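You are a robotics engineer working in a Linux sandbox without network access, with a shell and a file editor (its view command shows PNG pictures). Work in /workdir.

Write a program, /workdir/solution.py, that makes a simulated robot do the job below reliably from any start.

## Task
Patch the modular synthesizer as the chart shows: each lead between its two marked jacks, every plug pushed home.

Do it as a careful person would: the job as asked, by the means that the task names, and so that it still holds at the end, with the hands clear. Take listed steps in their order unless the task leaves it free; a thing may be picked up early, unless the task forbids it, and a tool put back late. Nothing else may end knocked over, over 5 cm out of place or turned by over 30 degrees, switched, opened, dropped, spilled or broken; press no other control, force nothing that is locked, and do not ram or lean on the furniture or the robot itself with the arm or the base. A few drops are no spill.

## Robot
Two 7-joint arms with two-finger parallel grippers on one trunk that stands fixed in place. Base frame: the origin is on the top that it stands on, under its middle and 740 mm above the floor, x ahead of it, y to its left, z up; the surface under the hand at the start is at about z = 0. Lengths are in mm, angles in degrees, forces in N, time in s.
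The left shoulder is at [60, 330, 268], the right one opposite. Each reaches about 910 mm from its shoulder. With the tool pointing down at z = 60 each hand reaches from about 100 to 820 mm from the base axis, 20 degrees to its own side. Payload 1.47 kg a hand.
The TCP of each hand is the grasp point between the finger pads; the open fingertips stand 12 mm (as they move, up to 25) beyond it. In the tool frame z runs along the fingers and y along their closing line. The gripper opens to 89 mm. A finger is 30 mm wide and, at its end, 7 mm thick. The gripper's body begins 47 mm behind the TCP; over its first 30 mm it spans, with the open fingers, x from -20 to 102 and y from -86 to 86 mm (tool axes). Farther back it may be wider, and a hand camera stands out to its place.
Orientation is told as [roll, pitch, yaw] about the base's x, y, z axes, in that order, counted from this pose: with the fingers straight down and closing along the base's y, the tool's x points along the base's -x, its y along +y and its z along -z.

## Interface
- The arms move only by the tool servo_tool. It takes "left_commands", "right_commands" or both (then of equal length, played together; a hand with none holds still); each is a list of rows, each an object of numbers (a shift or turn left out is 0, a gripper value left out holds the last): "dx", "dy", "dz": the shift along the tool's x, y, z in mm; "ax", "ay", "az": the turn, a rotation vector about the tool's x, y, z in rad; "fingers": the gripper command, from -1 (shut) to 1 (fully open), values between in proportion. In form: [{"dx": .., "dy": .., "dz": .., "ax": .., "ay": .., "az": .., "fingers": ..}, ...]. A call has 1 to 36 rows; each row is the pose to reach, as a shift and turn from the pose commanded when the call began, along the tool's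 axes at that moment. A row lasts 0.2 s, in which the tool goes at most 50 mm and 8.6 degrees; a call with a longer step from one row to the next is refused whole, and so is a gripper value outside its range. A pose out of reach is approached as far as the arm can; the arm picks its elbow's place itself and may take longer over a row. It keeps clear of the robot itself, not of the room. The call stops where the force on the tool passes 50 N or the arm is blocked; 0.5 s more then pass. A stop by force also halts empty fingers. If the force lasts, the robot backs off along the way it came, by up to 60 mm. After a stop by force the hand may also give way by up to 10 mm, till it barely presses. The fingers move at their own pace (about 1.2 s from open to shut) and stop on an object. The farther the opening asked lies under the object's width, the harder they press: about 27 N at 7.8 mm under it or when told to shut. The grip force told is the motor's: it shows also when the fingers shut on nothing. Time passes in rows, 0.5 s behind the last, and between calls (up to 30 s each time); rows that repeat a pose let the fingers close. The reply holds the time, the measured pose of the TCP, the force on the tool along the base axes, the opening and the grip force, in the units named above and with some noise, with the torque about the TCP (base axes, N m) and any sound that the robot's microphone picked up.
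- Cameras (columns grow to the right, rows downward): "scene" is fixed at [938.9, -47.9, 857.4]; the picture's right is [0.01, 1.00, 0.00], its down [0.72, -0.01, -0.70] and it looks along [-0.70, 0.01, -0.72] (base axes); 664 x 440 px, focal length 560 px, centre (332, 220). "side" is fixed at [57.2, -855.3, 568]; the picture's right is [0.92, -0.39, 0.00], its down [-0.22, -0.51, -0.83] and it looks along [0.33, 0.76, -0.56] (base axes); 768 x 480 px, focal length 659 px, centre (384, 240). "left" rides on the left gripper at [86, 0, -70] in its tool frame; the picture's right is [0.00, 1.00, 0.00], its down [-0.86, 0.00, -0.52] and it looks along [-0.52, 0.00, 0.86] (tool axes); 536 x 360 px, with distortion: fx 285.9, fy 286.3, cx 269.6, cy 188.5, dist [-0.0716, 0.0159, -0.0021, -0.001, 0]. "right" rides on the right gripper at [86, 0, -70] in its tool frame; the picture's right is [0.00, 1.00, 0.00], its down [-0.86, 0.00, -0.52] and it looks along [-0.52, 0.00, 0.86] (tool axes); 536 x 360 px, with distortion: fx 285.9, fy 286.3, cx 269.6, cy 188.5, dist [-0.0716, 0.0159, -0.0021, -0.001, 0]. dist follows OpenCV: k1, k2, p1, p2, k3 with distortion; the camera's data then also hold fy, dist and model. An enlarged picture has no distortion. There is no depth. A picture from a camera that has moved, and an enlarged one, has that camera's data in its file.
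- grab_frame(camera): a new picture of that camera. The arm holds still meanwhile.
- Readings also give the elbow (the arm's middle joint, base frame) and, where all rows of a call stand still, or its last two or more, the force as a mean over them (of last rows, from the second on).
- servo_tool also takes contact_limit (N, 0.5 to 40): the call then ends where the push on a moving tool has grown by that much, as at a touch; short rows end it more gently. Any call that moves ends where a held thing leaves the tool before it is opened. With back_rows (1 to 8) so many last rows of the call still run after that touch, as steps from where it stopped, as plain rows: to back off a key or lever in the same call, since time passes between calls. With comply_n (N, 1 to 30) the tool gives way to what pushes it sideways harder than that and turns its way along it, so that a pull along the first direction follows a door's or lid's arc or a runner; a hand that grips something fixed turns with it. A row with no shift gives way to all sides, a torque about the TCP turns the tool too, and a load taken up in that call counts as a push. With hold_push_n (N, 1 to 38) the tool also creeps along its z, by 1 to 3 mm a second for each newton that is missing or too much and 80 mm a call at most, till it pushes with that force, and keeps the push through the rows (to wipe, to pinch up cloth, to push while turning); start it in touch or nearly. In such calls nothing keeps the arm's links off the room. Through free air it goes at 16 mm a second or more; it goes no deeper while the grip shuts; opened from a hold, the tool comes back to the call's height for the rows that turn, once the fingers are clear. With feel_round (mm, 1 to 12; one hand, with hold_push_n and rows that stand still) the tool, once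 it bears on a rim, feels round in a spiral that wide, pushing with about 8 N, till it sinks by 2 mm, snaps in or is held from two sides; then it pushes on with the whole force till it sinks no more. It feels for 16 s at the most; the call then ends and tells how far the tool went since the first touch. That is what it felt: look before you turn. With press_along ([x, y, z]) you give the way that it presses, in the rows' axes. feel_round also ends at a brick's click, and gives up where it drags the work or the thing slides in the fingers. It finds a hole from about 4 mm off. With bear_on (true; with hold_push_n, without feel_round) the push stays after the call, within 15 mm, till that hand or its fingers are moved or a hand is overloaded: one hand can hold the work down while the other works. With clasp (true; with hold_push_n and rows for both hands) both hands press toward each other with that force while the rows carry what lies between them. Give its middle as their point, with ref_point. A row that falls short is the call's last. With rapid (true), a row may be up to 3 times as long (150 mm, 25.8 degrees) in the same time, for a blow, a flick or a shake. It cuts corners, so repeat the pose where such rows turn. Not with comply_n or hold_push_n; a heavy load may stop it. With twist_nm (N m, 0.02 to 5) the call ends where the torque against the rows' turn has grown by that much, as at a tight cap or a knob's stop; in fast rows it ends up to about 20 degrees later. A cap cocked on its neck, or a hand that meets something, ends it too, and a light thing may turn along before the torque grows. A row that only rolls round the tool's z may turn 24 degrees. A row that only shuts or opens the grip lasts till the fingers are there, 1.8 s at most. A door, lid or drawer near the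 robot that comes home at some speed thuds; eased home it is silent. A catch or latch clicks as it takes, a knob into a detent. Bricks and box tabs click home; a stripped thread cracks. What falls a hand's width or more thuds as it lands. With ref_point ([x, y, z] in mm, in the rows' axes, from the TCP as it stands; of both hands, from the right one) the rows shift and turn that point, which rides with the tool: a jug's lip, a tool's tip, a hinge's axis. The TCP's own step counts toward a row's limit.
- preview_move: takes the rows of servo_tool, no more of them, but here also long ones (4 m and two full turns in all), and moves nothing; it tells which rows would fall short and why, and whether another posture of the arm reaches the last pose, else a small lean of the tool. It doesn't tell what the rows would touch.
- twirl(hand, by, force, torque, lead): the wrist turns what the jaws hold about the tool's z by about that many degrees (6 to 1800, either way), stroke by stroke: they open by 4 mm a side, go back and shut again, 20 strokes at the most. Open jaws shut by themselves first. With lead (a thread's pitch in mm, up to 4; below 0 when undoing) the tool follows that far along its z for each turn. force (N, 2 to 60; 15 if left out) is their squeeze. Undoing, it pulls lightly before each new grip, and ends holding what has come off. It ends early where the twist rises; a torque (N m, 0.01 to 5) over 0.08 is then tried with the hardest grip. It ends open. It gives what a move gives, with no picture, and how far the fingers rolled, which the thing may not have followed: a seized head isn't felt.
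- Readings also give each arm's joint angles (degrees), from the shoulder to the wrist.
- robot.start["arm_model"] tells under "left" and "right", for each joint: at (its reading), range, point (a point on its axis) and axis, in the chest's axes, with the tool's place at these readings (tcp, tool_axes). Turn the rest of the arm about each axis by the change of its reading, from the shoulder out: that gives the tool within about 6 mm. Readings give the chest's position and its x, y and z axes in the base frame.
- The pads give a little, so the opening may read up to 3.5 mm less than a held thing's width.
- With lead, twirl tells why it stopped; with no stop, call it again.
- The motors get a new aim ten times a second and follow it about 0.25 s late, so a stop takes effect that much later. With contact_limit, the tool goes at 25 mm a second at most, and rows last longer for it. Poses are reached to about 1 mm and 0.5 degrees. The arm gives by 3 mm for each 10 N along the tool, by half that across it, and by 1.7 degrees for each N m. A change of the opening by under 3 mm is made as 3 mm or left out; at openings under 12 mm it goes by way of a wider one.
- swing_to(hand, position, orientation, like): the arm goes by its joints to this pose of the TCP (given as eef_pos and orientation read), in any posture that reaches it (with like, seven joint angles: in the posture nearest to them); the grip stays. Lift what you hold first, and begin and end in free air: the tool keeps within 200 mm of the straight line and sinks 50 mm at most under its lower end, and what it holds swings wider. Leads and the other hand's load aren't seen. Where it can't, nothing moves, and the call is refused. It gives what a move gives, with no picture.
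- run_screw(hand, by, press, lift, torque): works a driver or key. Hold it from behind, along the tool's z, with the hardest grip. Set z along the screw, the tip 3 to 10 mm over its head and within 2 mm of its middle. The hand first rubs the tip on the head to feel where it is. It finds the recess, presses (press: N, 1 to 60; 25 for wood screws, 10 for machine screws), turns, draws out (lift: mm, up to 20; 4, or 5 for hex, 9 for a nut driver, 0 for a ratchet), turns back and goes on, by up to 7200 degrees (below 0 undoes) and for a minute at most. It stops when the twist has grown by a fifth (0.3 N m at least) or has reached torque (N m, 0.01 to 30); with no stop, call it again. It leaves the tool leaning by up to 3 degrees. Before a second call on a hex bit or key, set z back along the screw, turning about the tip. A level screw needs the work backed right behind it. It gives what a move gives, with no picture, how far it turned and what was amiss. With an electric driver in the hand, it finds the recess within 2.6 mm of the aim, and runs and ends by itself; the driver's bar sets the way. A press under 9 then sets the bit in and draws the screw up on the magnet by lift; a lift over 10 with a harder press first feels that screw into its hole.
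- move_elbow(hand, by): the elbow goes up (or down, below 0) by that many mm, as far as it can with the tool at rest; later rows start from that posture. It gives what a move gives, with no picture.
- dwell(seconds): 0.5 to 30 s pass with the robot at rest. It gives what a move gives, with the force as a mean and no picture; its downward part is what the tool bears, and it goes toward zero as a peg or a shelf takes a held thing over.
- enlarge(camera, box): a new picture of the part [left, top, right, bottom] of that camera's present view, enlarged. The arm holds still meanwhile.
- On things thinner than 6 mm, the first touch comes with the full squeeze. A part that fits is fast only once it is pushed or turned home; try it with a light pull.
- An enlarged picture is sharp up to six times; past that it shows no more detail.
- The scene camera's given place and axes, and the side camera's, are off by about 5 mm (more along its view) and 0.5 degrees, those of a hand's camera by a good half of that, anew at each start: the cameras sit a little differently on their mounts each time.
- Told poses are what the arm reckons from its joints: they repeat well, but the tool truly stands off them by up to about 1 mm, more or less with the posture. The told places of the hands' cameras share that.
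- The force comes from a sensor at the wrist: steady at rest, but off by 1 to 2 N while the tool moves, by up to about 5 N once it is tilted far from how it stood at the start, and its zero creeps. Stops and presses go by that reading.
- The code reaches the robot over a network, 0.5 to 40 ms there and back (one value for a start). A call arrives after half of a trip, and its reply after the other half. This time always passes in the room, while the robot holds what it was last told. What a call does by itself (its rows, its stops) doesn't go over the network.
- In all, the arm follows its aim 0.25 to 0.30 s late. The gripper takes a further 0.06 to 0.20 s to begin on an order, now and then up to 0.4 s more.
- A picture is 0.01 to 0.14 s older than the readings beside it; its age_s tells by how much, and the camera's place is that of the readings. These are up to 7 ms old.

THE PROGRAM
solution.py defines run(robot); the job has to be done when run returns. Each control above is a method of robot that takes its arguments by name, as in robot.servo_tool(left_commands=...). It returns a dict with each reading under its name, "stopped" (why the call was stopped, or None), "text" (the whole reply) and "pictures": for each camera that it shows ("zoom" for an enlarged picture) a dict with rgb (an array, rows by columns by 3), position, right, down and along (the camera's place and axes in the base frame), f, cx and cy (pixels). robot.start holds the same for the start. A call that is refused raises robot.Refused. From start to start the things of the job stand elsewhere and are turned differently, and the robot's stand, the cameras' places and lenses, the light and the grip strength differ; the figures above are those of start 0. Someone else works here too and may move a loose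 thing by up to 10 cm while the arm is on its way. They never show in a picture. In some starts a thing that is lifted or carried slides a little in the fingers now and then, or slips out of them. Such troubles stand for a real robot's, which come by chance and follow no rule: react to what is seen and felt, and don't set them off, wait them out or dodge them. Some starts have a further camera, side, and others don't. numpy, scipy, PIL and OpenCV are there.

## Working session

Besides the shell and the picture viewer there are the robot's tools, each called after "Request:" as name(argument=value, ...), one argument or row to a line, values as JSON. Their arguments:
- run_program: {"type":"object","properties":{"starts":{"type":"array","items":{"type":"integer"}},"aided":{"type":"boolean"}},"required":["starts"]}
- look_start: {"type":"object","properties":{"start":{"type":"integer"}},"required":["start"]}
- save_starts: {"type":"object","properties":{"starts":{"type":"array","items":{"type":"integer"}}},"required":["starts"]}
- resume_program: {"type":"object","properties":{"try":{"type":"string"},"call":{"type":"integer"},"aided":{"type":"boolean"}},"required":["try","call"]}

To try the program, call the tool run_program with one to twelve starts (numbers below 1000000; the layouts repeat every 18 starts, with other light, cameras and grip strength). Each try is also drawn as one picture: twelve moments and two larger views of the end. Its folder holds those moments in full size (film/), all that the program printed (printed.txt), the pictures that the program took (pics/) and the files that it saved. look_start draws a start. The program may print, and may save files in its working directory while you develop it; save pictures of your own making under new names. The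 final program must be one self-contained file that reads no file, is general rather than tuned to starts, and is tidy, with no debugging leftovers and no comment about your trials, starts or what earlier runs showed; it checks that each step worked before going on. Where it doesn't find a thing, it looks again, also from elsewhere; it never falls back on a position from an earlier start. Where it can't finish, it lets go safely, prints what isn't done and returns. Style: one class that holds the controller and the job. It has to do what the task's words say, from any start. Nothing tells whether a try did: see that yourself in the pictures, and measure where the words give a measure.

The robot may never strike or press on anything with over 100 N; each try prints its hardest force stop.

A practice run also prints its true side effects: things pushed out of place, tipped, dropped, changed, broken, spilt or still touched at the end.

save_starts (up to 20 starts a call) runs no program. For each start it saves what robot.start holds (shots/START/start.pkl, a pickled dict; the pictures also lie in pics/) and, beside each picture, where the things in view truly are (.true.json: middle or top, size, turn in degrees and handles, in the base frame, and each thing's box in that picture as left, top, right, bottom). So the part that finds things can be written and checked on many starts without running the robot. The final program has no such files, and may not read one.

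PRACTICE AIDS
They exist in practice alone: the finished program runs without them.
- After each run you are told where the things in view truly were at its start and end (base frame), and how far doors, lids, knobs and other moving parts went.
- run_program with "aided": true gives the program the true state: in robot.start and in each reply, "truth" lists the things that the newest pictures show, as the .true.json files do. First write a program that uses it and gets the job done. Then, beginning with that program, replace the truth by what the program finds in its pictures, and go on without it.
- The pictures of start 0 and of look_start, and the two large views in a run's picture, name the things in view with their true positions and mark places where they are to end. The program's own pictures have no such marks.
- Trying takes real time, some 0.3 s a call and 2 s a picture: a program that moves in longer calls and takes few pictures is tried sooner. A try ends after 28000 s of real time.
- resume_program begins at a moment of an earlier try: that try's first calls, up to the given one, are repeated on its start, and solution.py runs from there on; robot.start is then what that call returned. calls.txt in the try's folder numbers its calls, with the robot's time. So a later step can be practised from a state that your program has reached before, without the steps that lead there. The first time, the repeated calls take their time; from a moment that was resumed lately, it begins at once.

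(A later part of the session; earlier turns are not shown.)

View /workdir/v/scene0.png

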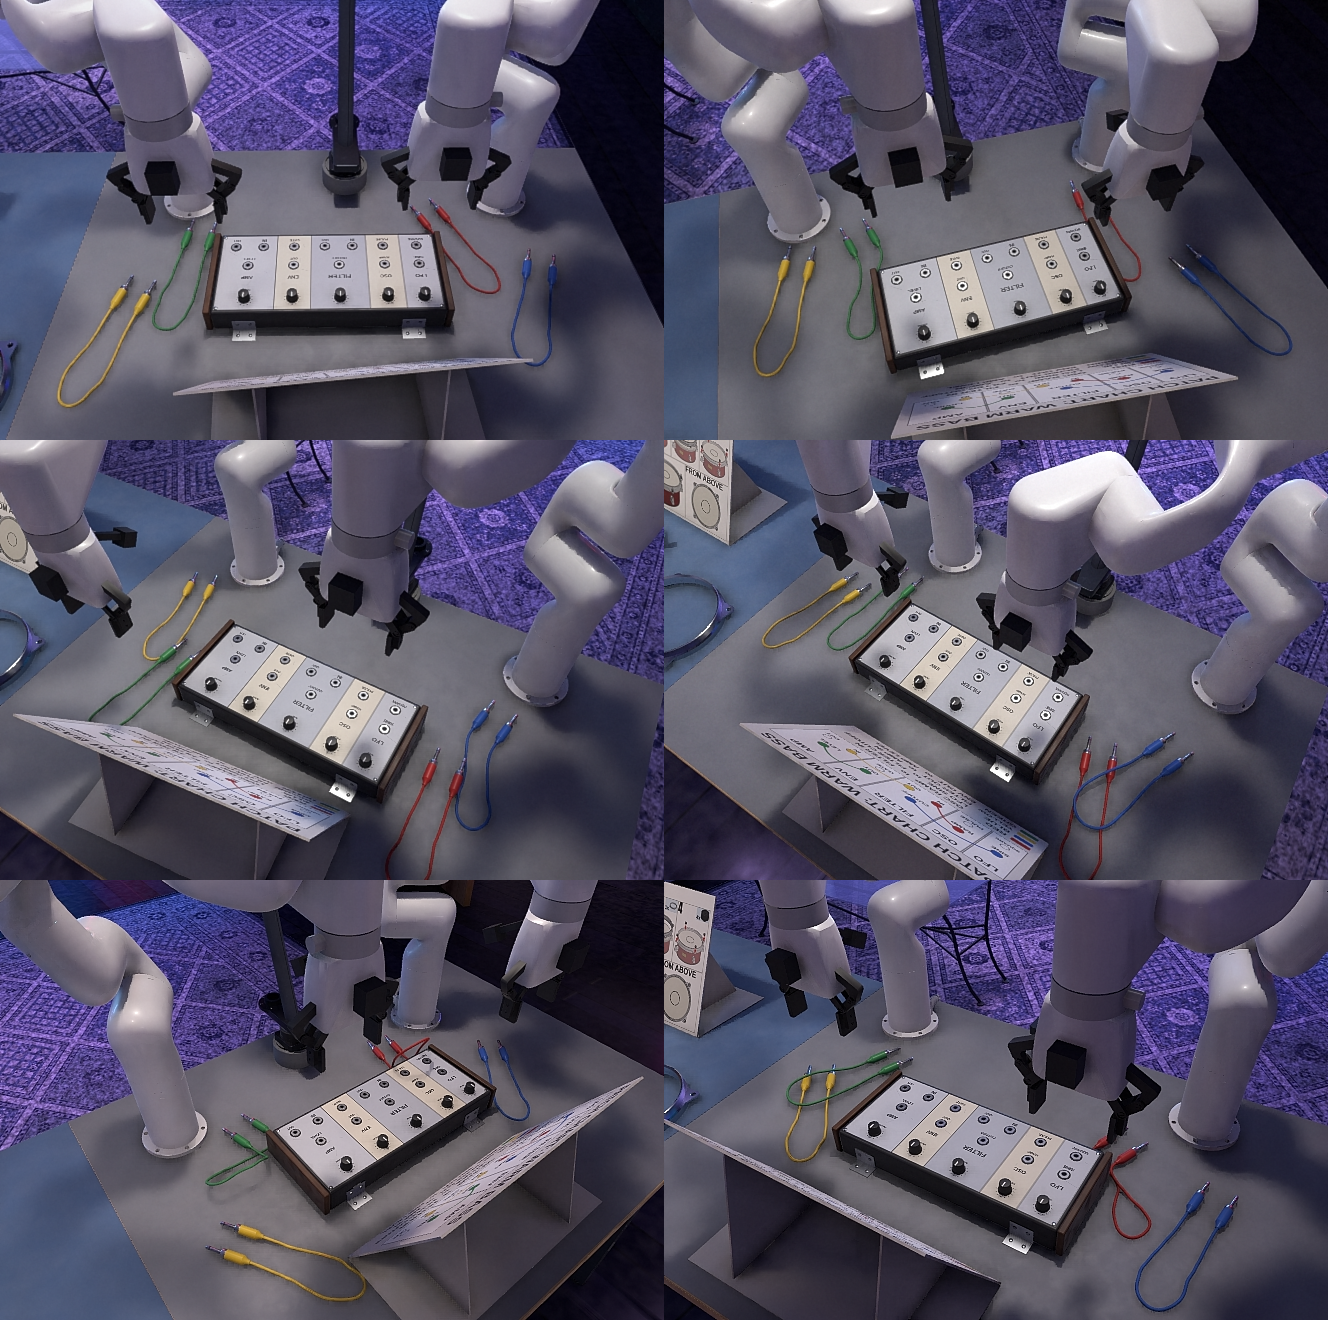

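View /workdir/v/scene1.png

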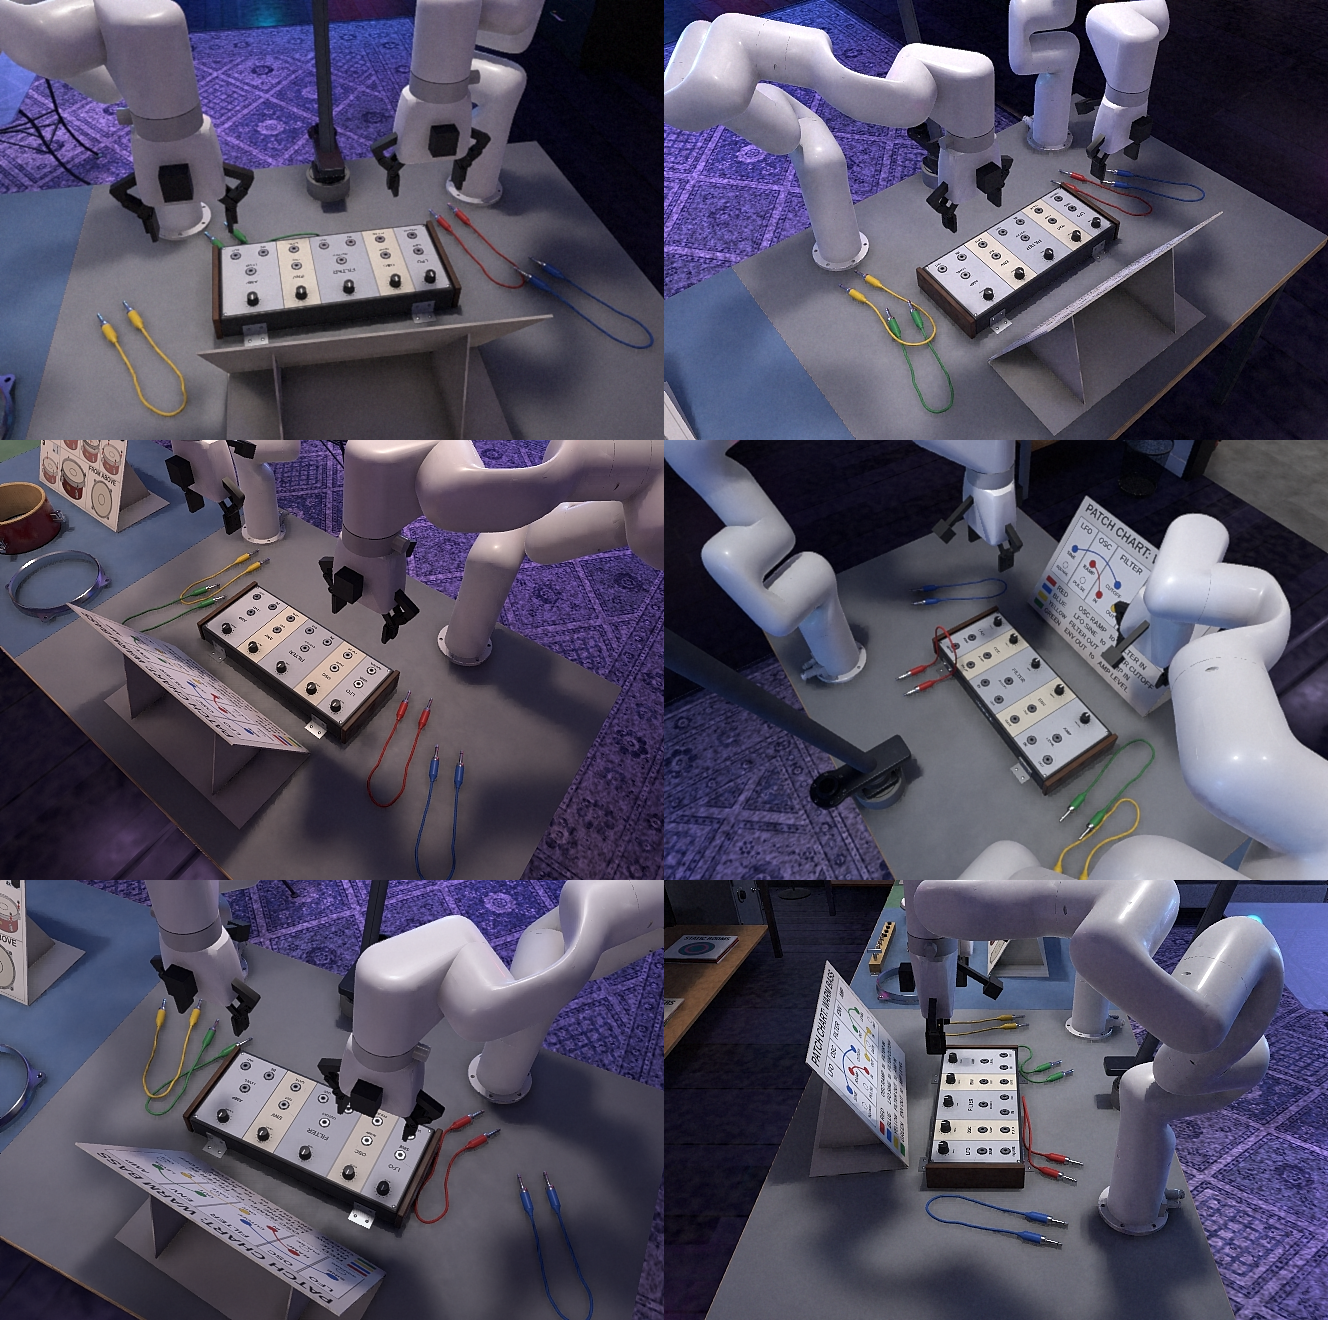

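View /workdir/v/scene2.png

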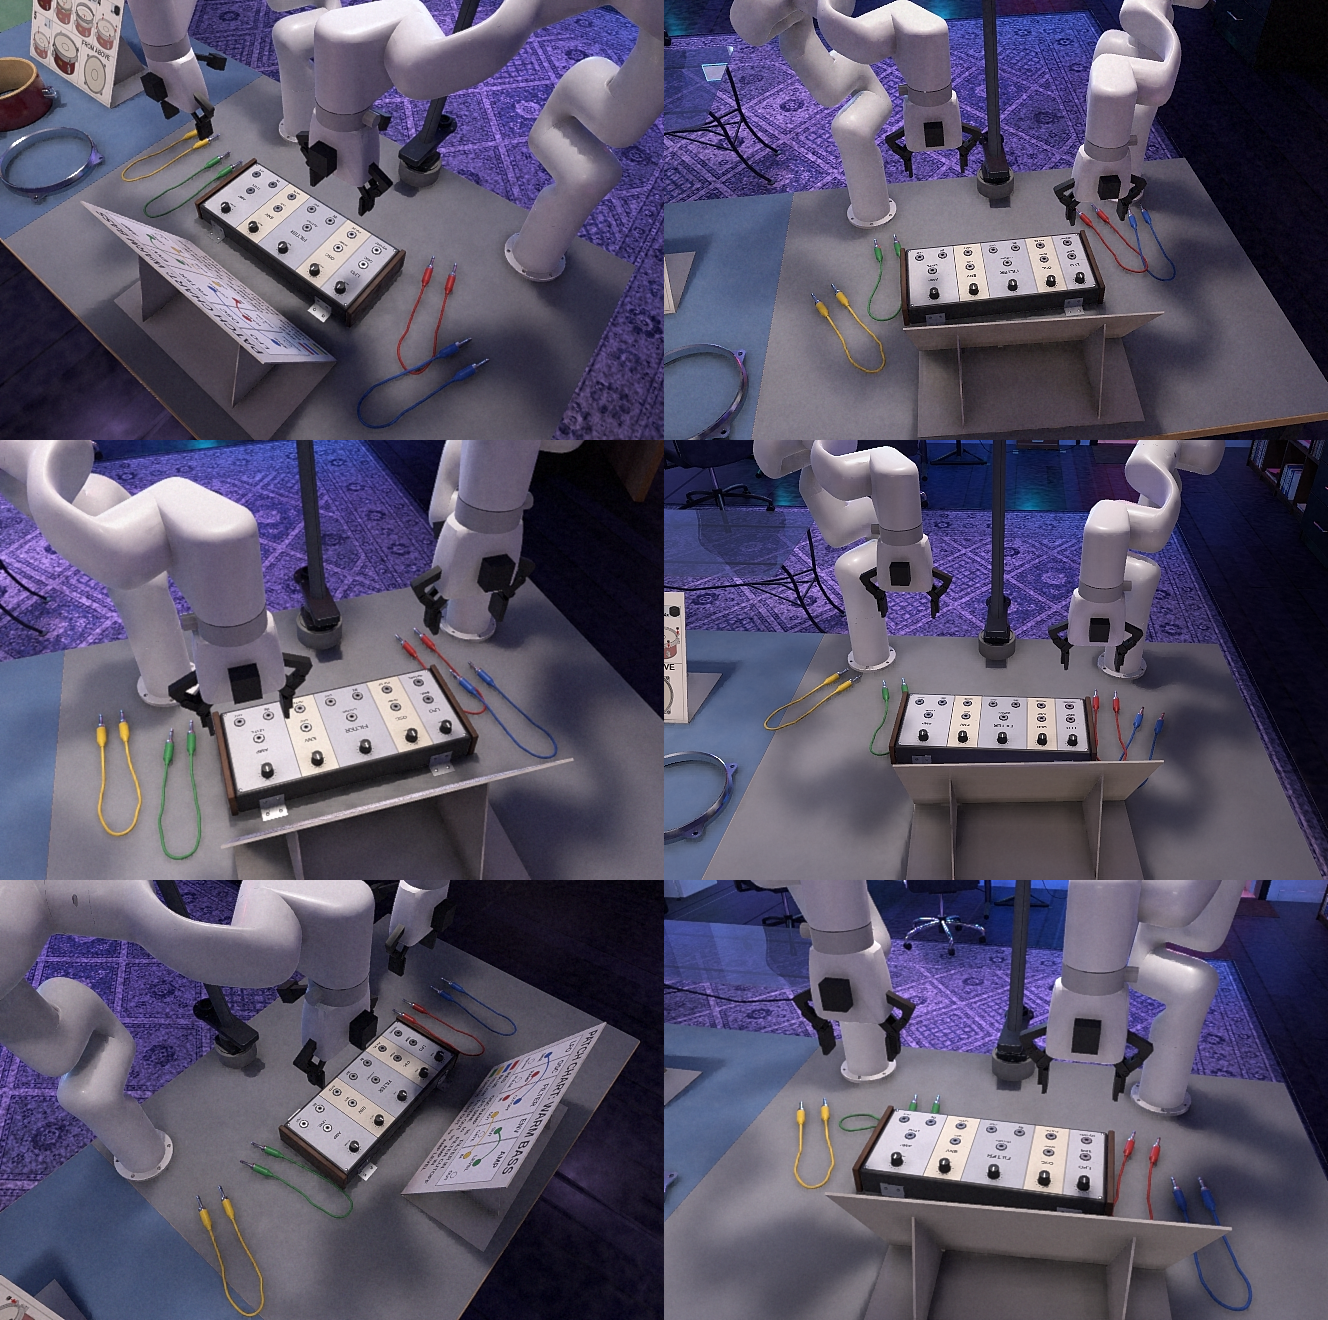

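```bash
cd /workdir; python3 -c "
import json,glob,pickle
for i in range(18):
    T={}
    for f in glob.glob(f'shots/{i}/pics/*.true.json'):
        for t in json.load(open(f))['things']:
            T[(t['name'],tuple(t['centre']))]=t
    s=pickle.load(open(f'shots/{i}/start.pkl','rb'))
    print(i, s['left_eef_pos'], s['right_eef_pos'], s['chest position'], s['left_joint angles'], s['right_joint angles'])
    for k in sorted(T):
        t=T[k]
        if 'lead' in k[0]: continue
        if 'knob' in k[0] and not ('rate' in k[0] or 'volume' in k[0]): continue
        print('   ',k[0],t['centre'],t.get('yaw',''),t.get('tilt',''))
"
python3 -c "
from PIL import Image
sz=(536,360)
for part in range(2):
    W=Image.new('RGB',(sz[0]*3,sz[1]*3))
    for i in range(9):
        W.paste(Image.open(f'shots/{part*9+i}/pics/000_left.png').rotate(180),((i%3)*sz[0],(i//3)*sz[1]))
    W.save(f'v/left{part}.png')
"
```

```text
0 [374.3, 115.3, 307.8] [396.4, -238.9, 308.5] [-0.2, -0.2, 267.9] [50.9, -19.8, -14.1, 123.1, -4.9, 76.2, -141.1] [75.6, -39.8, -44.2, 126.7, -26.7, 84.8, -138.5]
    blue patch plug [250.0, 351.0, 8.0] -110.0 90
    blue patch plug [266.0, 396.0, 8.0] -110.0 90
    green patch plug [163.0, -324.0, 8.0] -98.0 90
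    green patch plug [170.0, -276.0, 8.0] -98.0 90
    modular rate knob [362.0, 128.0, 62.0]  
    modular volume knob [362.0, -188.0, 62.0]  
    red patch plug [104.0, 198.0, 8.0] -65.0 90
    red patch plug [124.0, 154.0, 8.0] -65.0 90
    yellow patch plug [307.0, -423.0, 8.0] -106.0 90
    yellow patch plug [320.0, -377.0, 8.0] -106.0 90
1 [423.4, 187.4, 300.3] [373.4, -118.3, 367.4] [-0.0, -0.2, 268.1] [39.0, -17.9, -15.2, 122.5, -4.8, 74.8, -154.2] [59.0, -20.4, -19.9, 113.0, -6.9, 86.3, -139.3]
    blue patch plug [375.0, 409.0, 8.0] -70.0 90
    blue patch plug [391.0, 364.0, 8.0] -70.0 90
    green patch plug [137.0, -197.0, 8.0] -75.0 90
    green patch plug [149.0, -243.0, 8.0] -75.0 90
    modular rate knob [412.0, 178.0, 62.0]  
    modular volume knob [412.0, -138.0, 62.0]  
    red patch plug [157.0, 235.0, 8.0] -94.0 90
    red patch plug [161.0, 283.0, 8.0] -94.0 90
    yellow patch plug [164.0, -363.0, 8.0] -108.0 90
    yellow patch plug [179.0, -317.0, 8.0] -108.0 90
2 [382.3, 85.8, 332.9] [491.1, -297.9, 260.1] [-0.0, -0.1, 268.0] [37.3, -14.5, -0.1, 114.8, 0.0, 79.7, -142.8] [77.5, -22.3, -64.7, 119.8, -21.3, 71.4, -158.3]
    blue patch plug [187.0, 270.0, 8.0] -101.0 90
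    blue patch plug [196.0, 317.0, 8.0] -101.0 90
    green patch plug [351.0, -338.0, 8.0] -97.0 90
    green patch plug [357.0, -290.0, 8.0] -97.0 90
    modular rate knob [412.0, 128.0, 62.0]  
    modular volume knob [412.0, -188.0, 62.0]  
    red patch plug [332.0, 272.0, 8.0] -87.0 90
    red patch plug [335.0, 224.0, 8.0] -87.0 90
    yellow patch plug [164.0, -385.0, 8.0] -73.0 90
    yellow patch plug [179.0, -431.0, 8.0] -73.0 90
3 [387.2, 58.1, 293.4] [401.2, -230.2, 301.2] [-0.1, 0.0, 268.0] [35.3, -10.4, 4.0, 117.3, 0.8, 72.9, -141.0] [76.7, -38.3, -45.4, 126.8, -26.4, 83.0, -138.3]
    blue patch plug [245.0, 277.0, 8.0] -113.0 90
    blue patch plug [264.0, 321.0, 8.0] -113.0 90
    green patch plug [195.0, -395.0, 8.0] -93.0 90
    green patch plug [198.0, -347.0, 8.0] -93.0 90
    modular rate knob [412.0, 78.0, 62.0]  
    modular volume knob [412.0, -238.0, 62.0]  
    red patch plug [327.0, 218.0, 8.0] -73.0 90
    red patch plug [342.0, 172.0, 8.0] -73.0 90
    yellow patch plug [268.0, -486.0, 8.0] -101.0 90
    yellow patch plug [278.0, -439.0, 8.0] -101.0 90
4 [425.6, 182.7, 294.0] [363.1, -146.8, 321.8] [-0.0, -0.1, 268.1] [39.1, -17.0, -15.0, 122.8, -4.5, 73.7, -154.0] [61.6, -27.1, -24.0, 124.8, -10.8, 80.4, -138.2]
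    blue patch plug [256.0, 353.0, 8.0] -126.0 90
    blue patch plug [285.0, 391.0, 8.0] -126.0 90
    green patch plug [134.0, -192.0, 8.0] -76.0 90
    green patch plug [146.0, -242.0, 8.0] -76.0 90
    modular rate knob [362.0, 178.0, 62.0]  
    modular volume knob [362.0, -138.0, 62.0]  
    red patch plug [103.0, 156.0, 8.0] -102.0 90
    red patch plug [112.0, 203.0, 8.0] -102.0 90
    yellow patch plug [329.0, -339.0, 8.0] -58.0 90
    yellow patch plug [355.0, -379.0, 8.0] -58.0 90
5 [452.3, 227.3, 294.9] [422.5, -190.0, 274.4] [0.1, -0.1, 267.9] [73.0, -23.4, -49.2, 120.1, -18.1, 76.4, -149.4] [81.0, -29.1, -49.9, 125.9, -22.6, 74.9, -138.9]
    blue patch plug [231.0, 371.0, 8.0] -98.0 90
    blue patch plug [238.0, 418.0, 8.0] -98.0 90
    green patch plug [182.0, -302.0, 8.0] -112.0 90
    green patch plug [200.0, -258.0, 8.0] -112.0 90
    modular rate knob [412.0, 178.0, 62.0]  
    modular volume knob [412.0, -138.0, 62.0]  
    red patch plug [173.0, 201.0, 8.0] -113.0 90
    red patch plug [192.0, 245.0, 8.0] -113.0 90
    yellow patch plug [294.0, -351.0, 8.0] -55.0 90
    yellow patch plug [321.0, -390.0, 8.0] -55.0 90
6 [381.5, 89.4, 290.2] [445.4, -244.8, 311.7] [-0.1, 0.1, 267.9] [48.3, -15.2, -10.2, 122.2, -2.7, 72.8, -140.8] [93.6, -43.5, -58.0, 117.5, -35.7, 89.3, -135.2]
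    blue patch plug [324.0, 375.0, 8.0] -58.0 90
    blue patch plug [350.0, 334.0, 8.0] -58.0 90
    green patch plug [121.0, -219.0, 8.0] -57.0 90
    green patch plug [147.0, -259.0, 8.0] -57.0 90
    modular rate knob [362.0, 128.0, 62.0]  
    modular volume knob [362.0, -188.0, 62.0]  
    red patch plug [142.0, 262.0, 8.0] -73.0 90
    red patch plug [156.0, 216.0, 8.0] -73.0 90
    yellow patch plug [312.0, -408.0, 8.0] -60.0 90
    yellow patch plug [336.0, -449.0, 8.0] -60.0 90
7 [451.2, 103.0, 269.7] [408.5, -217.7, 304.2] [0.1, -0.0, 268.0] [26.7, -4.7, 3.2, 115.3, 0.4, 69.4, -150.0] [78.5, -35.6, -46.3, 124.8, -25.2, 82.3, -138.3]
    blue patch plug [283.0, 354.0, 8.0] -57.0 90
    blue patch plug [310.0, 314.0, 8.0] -57.0 90
    green patch plug [305.0, -354.0, 8.0] -105.0 90
    green patch plug [317.0, -308.0, 8.0] -105.0 90
    modular rate knob [412.0, 128.0, 62.0]  
    modular volume knob [412.0, -188.0, 62.0]  
    red patch plug [213.0, 257.0, 8.0] -71.0 90
    red patch plug [229.0, 212.0, 8.0] -71.0 90
    yellow patch plug [173.0, -331.0, 8.0] -76.0 90
    yellow patch plug [185.0, -378.0, 8.0] -76.0 90
8 [384.4, 257.6, 312.5] [383.9, -78.0, 348.4] [0.0, -0.0, 268.1] [80.6, -48.9, -45.5, 127.7, -32.7, 90.8, -133.7] [43.6, -13.3, -4.9, 111.1, -1.1, 82.1, -141.1]
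    blue patch plug [340.0, 480.0, 8.0] -66.0 90
    blue patch plug [360.0, 436.0, 8.0] -66.0 90
    green patch plug [326.0, -270.0, 8.0] -109.0 89
    green patch plug [342.0, -224.0, 8.0] -109.0 90
    modular rate knob [412.0, 228.0, 62.0]  
    modular volume knob [412.0, -88.0, 62.0]  
    red patch plug [276.0, 363.0, 8.0] -74.0 90
    red patch plug [289.0, 317.0, 8.0] -74.0 90
    yellow patch plug [166.0, -282.0, 8.0] -97.0 90
    yellow patch plug [172.0, -234.0, 8.0] -97.0 90
9 [366.2, 139.7, 337.2] [464.0, -177.2, 269.9] [0.0, 0.1, 268.1] [61.3, -25.5, -23.1, 121.3, -9.8, 82.3, -138.4] [101.8, -30.3, -67.8, 117.8, -28.7, 76.4, -135.6]
    blue patch plug [317.0, 377.0, 8.0] -114.0 90
    blue patch plug [337.0, 421.0, 8.0] -114.0 90
    green patch plug [284.0, -257.0, 8.0] -79.0 90
    green patch plug [293.0, -304.0, 8.0] -79.0 90
    modular rate knob [412.0, 178.0, 62.0]  
    modular volume knob [412.0, -138.0, 62.0]  
    red patch plug [172.0, 153.0, 8.0] -96.0 90
    red patch plug [177.0, 201.0, 8.0] -96.0 90
    yellow patch plug [167.0, -347.0, 8.0] -52.0 90
    yellow patch plug [197.0, -385.0, 8.0] -52.0 90
10 [416.6, 202.5, 277.0] [383.6, -77.0, 312.2] [0.1, -0.0, 267.8] [83.6, -34.4, -51.2, 126.8, -26.9, 77.8, -136.1] [43.6, -13.3, -5.0, 117.0, -1.2, 76.3, -141.0]
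    blue patch plug [259.0, 486.0, 8.0] -57.0 90
    blue patch plug [285.0, 446.0, 8.0] -57.0 90
    green patch plug [221.0, -248.0, 8.0] 101.0 90
    green patch plug [231.0, -178.0, 9.0] 62.0 92
    modular rate knob [412.0, 228.0, 62.0]  
    modular volume knob [412.0, -88.0, 62.0]  
    red patch plug [182.0, 309.0, 8.0] -124.0 90
    red patch plug [208.0, 349.0, 8.0] -124.0 90
    yellow patch plug [185.0, -309.0, 8.0] -71.0 90
    yellow patch plug [221.0, -376.0, 8.0] -64.0 90
11 [408.8, 217.2, 309.0] [385.5, -63.5, 291.4] [-0.1, -0.1, 268.1] [74.4, -32.9, -43.7, 124.1, -22.2, 81.7, -140.9] [37.2, -11.1, 1.9, 118.3, 0.4, 72.9, -141.2]
    blue patch plug [216.0, 362.0, 8.0] -108.0 90
    blue patch plug [231.0, 407.0, 8.0] -108.0 90
    green patch plug [154.0, -98.0, 8.0] -57.0 90
    green patch plug [180.0, -138.0, 8.0] -57.0 90
    modular rate knob [412.0, 228.0, 62.0]  
    modular volume knob [412.0, -88.0, 62.0]  
    red patch plug [171.0, 205.0, 8.0] -110.0 90
    red patch plug [187.0, 249.0, 8.0] -117.0 90
    yellow patch plug [256.0, -332.0, 8.0] -79.0 90
    yellow patch plug [265.0, -379.0, 8.0] -79.0 90
12 [387.9, 55.0, 294.1] [408.4, -297.3, 262.1] [0.0, -0.0, 268.1] [32.5, -9.9, 6.9, 116.7, 1.3, 73.2, -141.0] [67.9, -41.6, -48.9, 133.2, -30.7, 78.8, -146.2]
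    blue patch plug [349.0, 306.0, 8.0] -113.0 88
    blue patch plug [367.0, 351.0, 8.0] -113.0 90
    green patch plug [285.0, -411.0, 8.0] -94.0 90
    green patch plug [288.0, -363.0, 8.0] -94.0 90
    modular rate knob [412.0, 78.0, 62.0]  
    modular volume knob [412.0, -238.0, 62.0]  
    red patch plug [220.0, 221.0, 8.0] -73.0 90
    red patch plug [234.0, 175.0, 8.0] -73.0 90
    yellow patch plug [250.0, -532.0, 8.0] -99.0 90
    yellow patch plug [257.0, -485.0, 8.0] -99.0 90
13 [442.8, 132.6, 270.4] [357.5, -159.8, 351.9] [-0.2, 0.1, 268.0] [41.7, -9.1, -13.6, 119.5, -2.2, 69.4, -150.8] [63.8, -29.7, -25.2, 121.2, -12.2, 86.1, -137.6]
    blue patch plug [168.0, 363.0, 8.0] -91.0 90
    blue patch plug [180.0, 325.0, 8.0] -96.0 88
    green patch plug [196.0, -268.0, 8.0] -81.0 90
    green patch plug [204.0, -315.0, 8.0] -80.0 90
    modular rate knob [412.0, 128.0, 62.0]  
    modular volume knob [412.0, -188.0, 62.0]  
    red patch plug [149.0, 248.0, 8.0] -72.0 90
    red patch plug [156.0, 201.0, 8.0] -70.0 90
    yellow patch plug [337.0, -399.0, 8.0] -61.0 90
    yellow patch plug [360.0, -441.0, 8.0] -61.0 90
14 [376.8, 106.8, 327.1] [413.6, -206.3, 268.1] [-0.0, -0.3, 268.0] [44.3, -18.0, -7.7, 118.7, -2.4, 79.0, -142.6] [79.4, -33.0, -49.3, 128.9, -25.2, 75.5, -138.2]
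    blue patch plug [213.0, 282.0, 8.0] -77.0 90
    blue patch plug [224.0, 235.0, 8.0] -76.0 89
    green patch plug [211.0, -303.0, 8.0] -97.0 90
    green patch plug [221.0, -342.0, 8.0] -101.0 90
    modular rate knob [362.0, 128.0, 62.0]  
    modular volume knob [362.0, -188.0, 62.0]  
    patch chart [534.0, -55.0, 133.0] -91.0 0
    red patch plug [82.0, 213.0, 8.0] -79.0 90
    red patch plug [92.0, 166.0, 8.0] -79.0 90
    yellow patch plug [148.0, -461.0, 8.0] -88.0 90
    yellow patch plug [148.0, -422.0, 8.0] -85.0 90
15 [418.1, 197.8, 270.0] [360.4, -153.2, 340.2] [-0.1, 0.2, 267.9] [38.1, -19.1, -15.7, 128.5, -5.4, 70.0, -155.0] [59.2, -27.7, -22.0, 122.6, -10.1, 83.5, -139.3]
    blue patch plug [267.0, 347.0, 8.0] -111.0 90
    blue patch plug [284.0, 391.0, 8.0] -111.0 90
    green patch plug [184.0, -222.0, 8.0] -74.0 90
    green patch plug [197.0, -268.0, 8.0] -74.0 90
    modular rate knob [412.0, 178.0, 62.0]  
    modular volume knob [412.0, -138.0, 62.0]  
    red patch plug [207.0, 250.0, 8.0] -95.0 90
    red patch plug [212.0, 298.0, 8.0] -95.0 90
    yellow patch plug [146.0, -399.0, 8.0] -126.0 90
    yellow patch plug [174.0, -360.0, 8.0] -126.0 90
16 [329.2, 212.0, 354.9] [386.1, -66.0, 357.9] [0.1, -0.1, 268.1] [62.8, -41.0, -25.4, 126.9, -16.3, 91.2, -137.2] [37.8, -11.2, 1.1, 107.6, 0.1, 83.6, -141.1]
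    blue patch plug [274.0, 511.0, 8.0] -95.0 90
    blue patch plug [278.0, 559.0, 8.0] -95.0 90
    green patch plug [253.0, -148.0, 8.0] -74.0 90
    green patch plug [266.0, -194.0, 8.0] -74.0 90
    modular rate knob [412.0, 278.0, 62.0]  
    modular volume knob [412.0, -38.0, 62.0]  
    red patch plug [245.0, 421.0, 8.0] -88.0 90
    red patch plug [246.0, 373.0, 8.0] -88.0 90
    yellow patch plug [257.0, -330.0, 8.0] -112.0 90
    yellow patch plug [275.0, -285.0, 8.0] -112.0 90
17 [435.5, 155.1, 265.2] [434.7, -160.1, 291.8] [0.2, -0.1, 268.1] [39.6, -12.1, -13.4, 123.2, -2.9, 68.7, -152.5] [86.4, -23.7, -52.6, 119.5, -19.3, 76.1, -138.9]
    blue patch plug [340.0, 388.0, 8.0] -80.0 90
    blue patch plug [348.0, 341.0, 8.0] -80.0 90
    green patch plug [181.0, -135.0, 8.0] -82.0 90
    green patch plug [187.0, -182.0, 8.0] -82.0 90
    modular rate knob [412.0, 178.0, 62.0]  
    modular volume knob [412.0, -138.0, 62.0]  
    red patch plug [228.0, 264.0, 8.0] -102.0 90
    red patch plug [238.0, 311.0, 8.0] -102.0 90
    yellow patch plug [232.0, -359.0, 8.0] -64.0 90
    yellow patch plug [254.0, -403.0, 8.0] -64.0 90
```

View /workdir/v/left0.png

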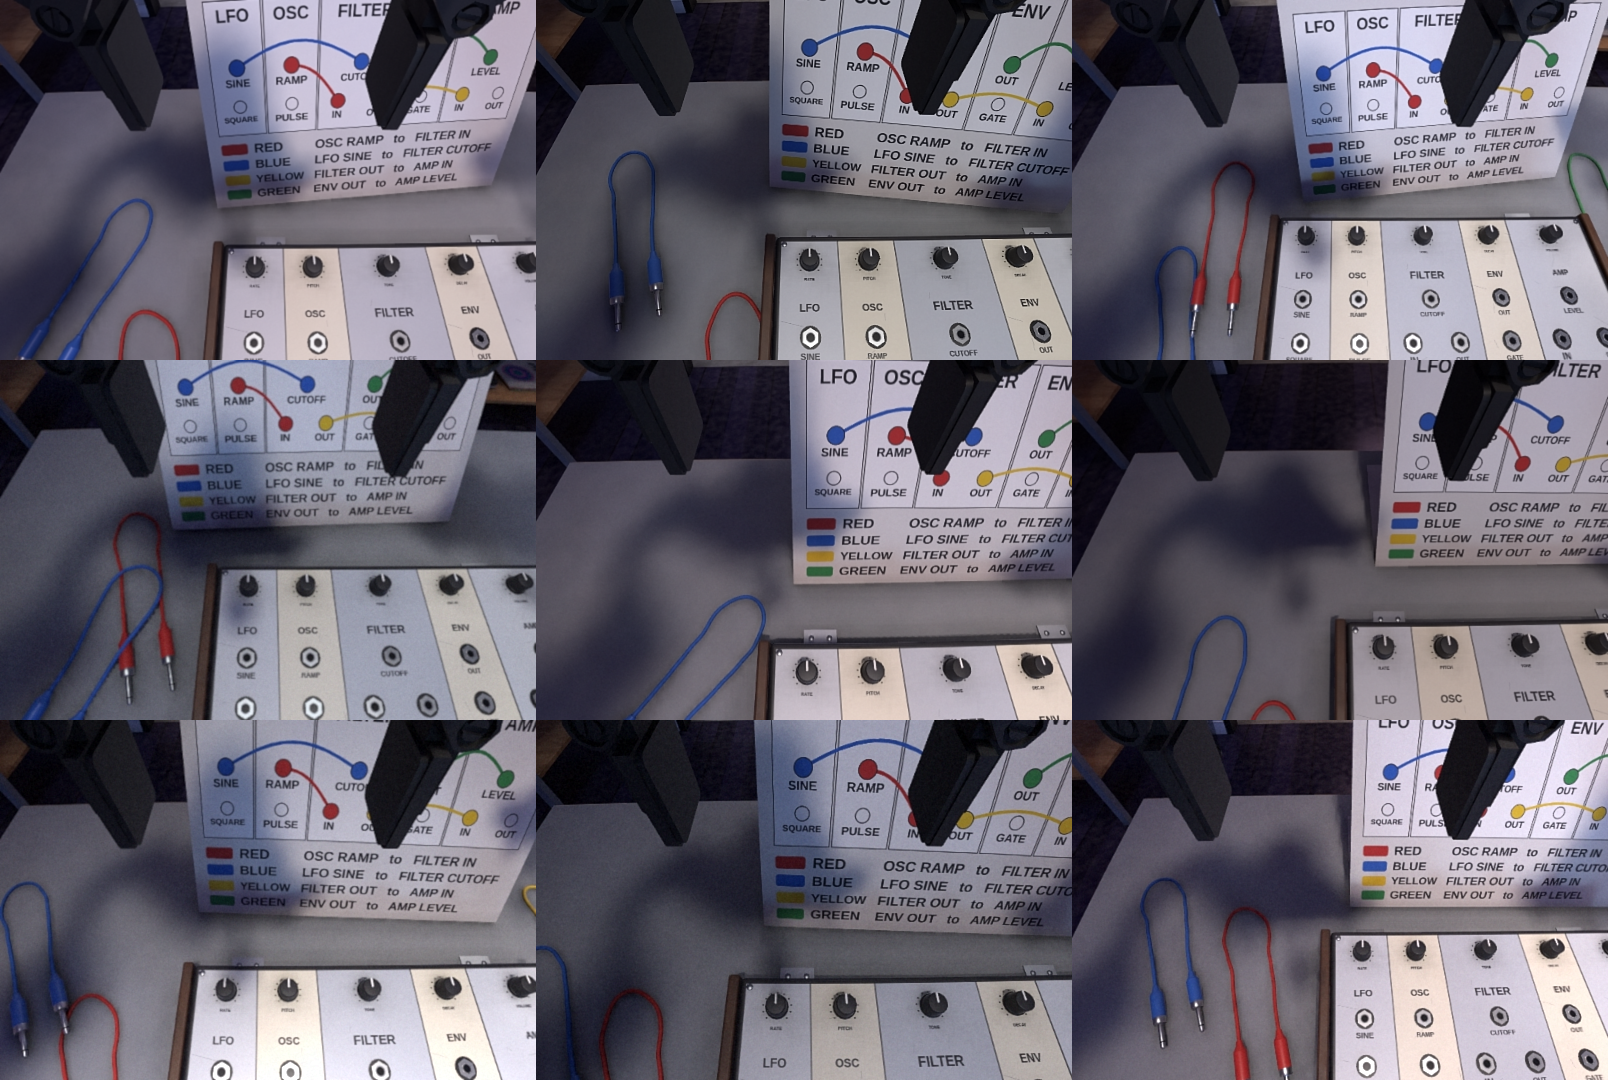

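```bash
cd /workdir; cat > base.py <<'EOF'
import numpy as np, cv2, pickle, time
from scipy.spatial.transform import Rotation as Rot
R0 = np.diag([-1.0, 1.0, -1.0])
def ori2R(o): return Rot.from_euler('xyz', o, degrees=True).as_matrix() @ R0
def R2ori(R): return Rot.from_matrix(R @ R0).as_euler('xyz', degrees=True)
def rot(ax, deg): return Rot.from_euler(ax, deg, degrees=True).as_matrix()
class Dev:
    def __init__(s, robot):
        s.r = robot; s.last = robot.start; s.log = []
    def pose(s, h): return np.array(s.last[h+'_eef_pos'], float), ori2R(s.last[h+'_orientation'])
    def note(s, r):
        if 'left_eef_pos' in r: s.last = r
        return r
    def rows(s, h, p, R, step=40, turn=7, fingers=None):
        p0, R0_ = s.pose(h)
        d = R0_.T @ (np.array(p, float) - p0); rv = Rot.from_matrix(R0_.T @ R).as_rotvec()
        n = int(max(1, np.ceil(np.linalg.norm(d)/step), np.ceil(np.degrees(np.linalg.norm(rv))/turn)))
        out = []
        for i in range(1, n+1):
            a = d*i/n; b = rv*i/n
            row = dict(dx=float(a[0]), dy=float(a[1]), dz=float(a[2]), ax=float(b[0]), ay=float(b[1]), az=float(b[2]))
            if fingers is not None: row['fingers'] = float(fingers)
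            out.append(row)
        return out
    def move(s, h, p, R=None, step=40, turn=7, fingers=None, **kw):
        if R is None: R = s.pose(h)[1]
        while True:
            rows = s.rows(h, p, R, step, turn, fingers)
            r = s.note(s.r.servo_tool(**{h+'_commands': rows[:36]}, **kw))
            if len(rows) <= 36 or r['stopped']: break
        q, Q = s.pose(h)
        print('move', h, np.round(p,1), '->', q, 'ang err %.2f' % np.degrees(Rot.from_matrix(Q.T@R).magnitude()), r['stopped'], 'F', r[h+'_wrist_force'], 'w', r[h+'_grip_width'], 'J', r[h+'_joint angles'], 't', r['t'])
        return r
    def grip(s, h, f):
        r = s.note(s.r.servo_tool(**{h+'_commands': [dict(fingers=float(f))]}))
        print('grip', h, f, r[h+'_grip_width'], r[h+'_grip_force'], r[h+'_wrist_force'])
        return r
    def pic(s, cam, box=None):
        r = s.r.grab_frame(camera=cam) if box is None else s.r.enlarge(camera=cam, box=[float(b) for b in box])
        s.note(r)
        P = dict(r['pictures'][cam if box is None else 'zoom'])
        P['cam'] = cam; P['box'] = box; P['truth'] = r.get('truth')
        for h in ('left', 'right'): P[h] = s.pose(h)
        s.log.append(P)
        return P
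    def save(s): pickle.dump(s.log, open('log.pkl', 'wb'))
def project(P, X):
    X = np.atleast_2d(np.array(X, float)) - P['position']
    z = X @ P['along']; x = X @ P['right'] / z; y = X @ P['down'] / z
    if 'dist' in P:
        k1,k2,p1,p2,k3 = P['dist']; r2 = x*x+y*y; g = 1+k1*r2+k2*r2*r2+k3*r2**3
        x, y = x*g+2*p1*x*y+p2*(r2+2*x*x), y*g+p1*(r2+2*y*y)+2*p2*x*y
    return np.c_[P['f']*x+P['cx'], P.get('fy',P['f'])*y+P['cy']]
def backproject(P, uv, z):
    uv = np.atleast_2d(np.array(uv, float))
    K = np.array([[P['f'],0,P['cx']],[0,P.get('fy',P['f']),P['cy']],[0,0,1]])
    n = cv2.undistortPoints(uv.reshape(-1,1,2), K, np.array(P.get('dist', np.zeros(5)), float)).reshape(-1,2)
    d = n[:,:1]*P['right']+n[:,1:]*P['down']+P['along']
    return P['position']+d*((z-P['position'][2])/d[:,2])[:,None]
CAM = np.array([86., 0, -70])
def cam_down(pos, yaw=0, pitch=31.2):
    R = rot('z', yaw) @ rot('y', pitch) @ R0
    return np.array(pos, float) - R @ CAM, R
EOF
cat > exp.py <<'EOF'
def run(robot):
    d = Dev(robot)
    print([k for k in robot.start], [k for k in dir(robot) if not k.startswith('_')])
    r = d.move('right', [330, -330, 300], R0)
    print(r['text']); print(list(r), list(r['pictures']))
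    p, R = cam_down([290, -30, 330])
    d.move('left', p, R)
    t=time.time(); P = d.pic('left'); print(time.time()-t)
    print({k:v for k,v in P.items() if k not in('rgb','truth')})
    P = d.pic('left', [0,0,536,360]); print({k:v for k,v in P.items() if k not in('rgb','truth')}, P['rgb'].shape)
    P = d.pic('left', [200,100,340,260]); print({k:v for k,v in P.items() if k not in('rgb','truth')}, P['rgb'].shape)
    P = d.pic('left', [240,130,300,190]); print({k:v for k,v in P.items() if k not in('rgb','truth')}, P['rgb'].shape)
    p, R = cam_down([260, 373, 200])
    d.move('left', p+[0,0,100], R)
    d.move('left', p, R)
    P = d.pic('left')
    P = d.pic('left', [190,110,350,260])
    d.grip('left', -0.66)
    d.pic('left')
    d.pic('scene')
    d.save()
EOF
cat base.py exp.py > solution.py
```

```text
(no output)
```

Request:
run_program(
  starts=[0],
  aided=true,
)

```text
start 0: the program ran to its end; ended at 10 s after 13 calls; force stops 0; side effects: none; picture: runs/002_start0/film.png
truly, at the start (base frame, mm): red patch lead middle [240.0, 235.0, 4.0]; red patch plug middle [104.0, 198.0, 8.0], turned -65.0 degrees; red patch plug middle [124.0, 154.0, 8.0], turned -65.0 degrees; blue patch lead middle [389.0, 327.0, 4.0]; blue patch plug middle [266.0, 396.0, 8.0], turned -110.0 degrees; blue patch plug middle [250.0, 351.0, 8.0], turned -110.0 degrees; yellow patch lead middle [447.0, -439.0, 4.0]; yellow patch plug middle [320.0, -377.0, 8.0], turned -106.0 degrees; yellow patch plug middle [307.0, -423.0, 8.0], turned -106.0 degrees; green patch lead middle [305.0, -319.0, 4.0]; green patch plug middle [170.0, -276.0, 8.0], turned -98.0 degrees; green patch plug middle [163.0, -324.0, 8.0], turned -98.0 degrees; modular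 rate knob middle [362.0, 128.0, 62.0], turned to 135.0 degrees (shut 0.0, open 270.0); modular pitch knob middle [362.0, 64.0, 62.0], turned to 135.0 degrees (shut 0.0, open 270.0); modular volume knob middle [362.0, -188.0, 62.0], turned to 135.0 degrees (shut 0.0, open 270.0); modular tone knob middle [362.0, -20.0, 62.0], turned to 135.0 degrees (shut 0.0, open 270.0)
truly, at the end (base frame, mm): red patch lead middle [240.0, 235.0, 4.0]; red patch plug middle [104.0, 198.0, 8.0], turned -65.0 degrees; red patch plug middle [124.0, 154.0, 8.0], turned -65.0 degrees; blue patch lead middle [389.0, 327.0, 4.0]; blue patch plug middle [266.0, 396.0, 8.0], turned -110.0 degrees; blue patch plug middle [250.0, 351.0, 8.0], turned -110.0 degrees; yellow patch lead middle [447.0, -439.0, 4.0]; yellow patch plug middle [320.0, -377.0, 8.0], turned -106.0 degrees; yellow patch plug middle [307.0, -423.0, 8.0], turned -106.0 degrees; green patch lead middle [305.0, -319.0, 4.0]; green patch plug middle [170.0, -276.0, 8.0], turned -98.0 degrees; green patch plug middle [163.0, -324.0, 8.0], turned -98.0 degrees; modular rate knob middle [362.0, 128.0, 62.0], turned to 135.0 degrees (shut 0.0, open 270.0); modular volume knob middle [362.0, -188.0, 62.0], turned to 135.0 degrees (shut 0.0, open 270.0); modular pitch knob middle [362.0, 64.0, 62.0], turned to 135.0 degrees (shut 0.0, open 270.0); modular decay knob middle [362.0, -104.0, 62.0], turned to 135.0 degrees (shut 0.0, open 270.0)
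truly, parts that move: modular rate knob turns from 0 (shut) to 270 (open) degrees: 135 at the start, 135 to 135 on the way, 135 at the end; modular pitch knob turns from 0 (shut) to 270 (open) degrees: 135 at the start, 135 to 135 on the way, 135 at the end; modular volume knob turns from 0 (shut) to 270 (open) degrees: 135 at the start, 135 to 135 on the way, 135 at the end; modular tone knob turns from 0 (shut) to 270 (open) degrees: 135 at the start, 135 to 135 on the way, 135 at the end; modular decay knob turns from 0 (shut) to 270 (open) degrees: 135 at the start, 135 to 135 on the way, 135 at the end
.9, 'cx': 269.6, 'cy': 188.5, 'fy': 286.3, 'dist': array([-0.0716,  0.0159, -0.0021, -0.001 ,  0.    ]), 'model': 'radial', 'age_s': 0.025, 'cam': 'left', 'box': None, 'left': (array([326.7, -30.1, 225.3]), array([[-8.56255347e-01,  3.43291885e-03, -5.16541378e-01],
       [ 4.48338349e-03,  9.99989641e-01, -7.86070216e-04],
       [ 5.16533329e-01, -2.98892991e-03, -8.56261868e-01]]))}
{'position': array([288.6, -29.3, 328.8]), 'right': (array([ 330.1, -330.2,  299.6]), array([[-1.,  0.,  0.],
       [ 0.,  1.,  0.],
       [ 0.,  0., -1.]])), 'down': array([ 1.0e+00, -2.2e-03,  6.0e-04]), 'along': array([ 6.0e-04, -5.4e-03, -1.0e+00]), 'f': 263.5, 'cx': 268.5, 'cy': 185.7, 'age_s': 0.035, 'cam': 'left', 'box': [0, 0, 536, 360], 'left': (array([326.7, -30.1, 225.3]), array([[-8.56255347e-01,  3.43291885e-03, -5.16541378e-01],
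       [ 4.48338349e-03,  9.99989641e-01, -7.86070216e-04],
       [ 5.16533329e-01, -2.98892991e-03, -8.56261868e-01]]))} (357, 536, 3)
{'position': array([288.7, -29.2, 328.9]), 'right': (array([ 330.1, -330.2,  299.6]), array([[-1.,  0.,  0.],
       [ 0.,  1.,  0.],
       [ 0.,  0., -1.]])), 'down': array([ 1.e+00, -2.e-03,  9.e-04]), 'along': array([ 9.0e-04, -5.7e-03, -1.0e+00]), 'f': 632.9, 'cx': 266.8, 'cy': 197.4, 'age_s': 0.022, 'cam': 'left', 'box': [200, 100, 340, 260], 'left': (array([326.7, -30.1, 225.3]), array([[-8.56255347e-01,  3.43291885e-03, -5.16541378e-01],
       [ 4.48338349e-03,  9.99989641e-01, -7.86070216e-04],
       [ 5.16533329e-01, -2.98892991e-03, -8.56261868e-01]]))} (357, 536, 3)
{'position': array([288.7, -29.2, 329. ]), 'right': (array([ 330.1, -330.2,  299.6]), array([[-1.,  0.,  0.],
       [ 0.,  1.,  0.],
       [ 0.,  0., -1.]])), 'down': array([ 1.    , -0.0019,  0.001 ]), 'along': array([ 0.001 , -0.0058, -1.    ]), 'f': 1698.9, 'cx': 265.5, 'cy': 348.1, 'age_s': 0.032, 'cam': 'left', 'box': [240, 130, 300, 190], 'left': (array([326.7, -30.1, 225.3]), array([[-8.56255347e-01,  3.43291885e-03, -5.16541378e-01],
       [ 4.48338349e-03,  9.99989641e-01, -7.86070216e-04],
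       [ 5.16533329e-01, -2.98892991e-03, -8.56261868e-01]]))} (357, 536, 3)
move left [297.3 373.  195.6] -> [297.3 372.3 197.2] ang err 0.22 None F [-0.4, 0.0, 0.3] w 88.8 J [31.8, -19.2, -35.6, 137.4, -10.7, 90.4, -176.1] t 6.4
move left [297.3 373.   95.6] -> [297.1 373.6  96.3] ang err 0.14 None F [-0.4, -0.1, 0.7] w 88.8 J [58.9, -11.9, -65.9, 145.7, -13.3, 71.5, -175.5] t 8.3
grip left -0.66 15.6 0.1 [-0.3, -0.4, 0.7]
```

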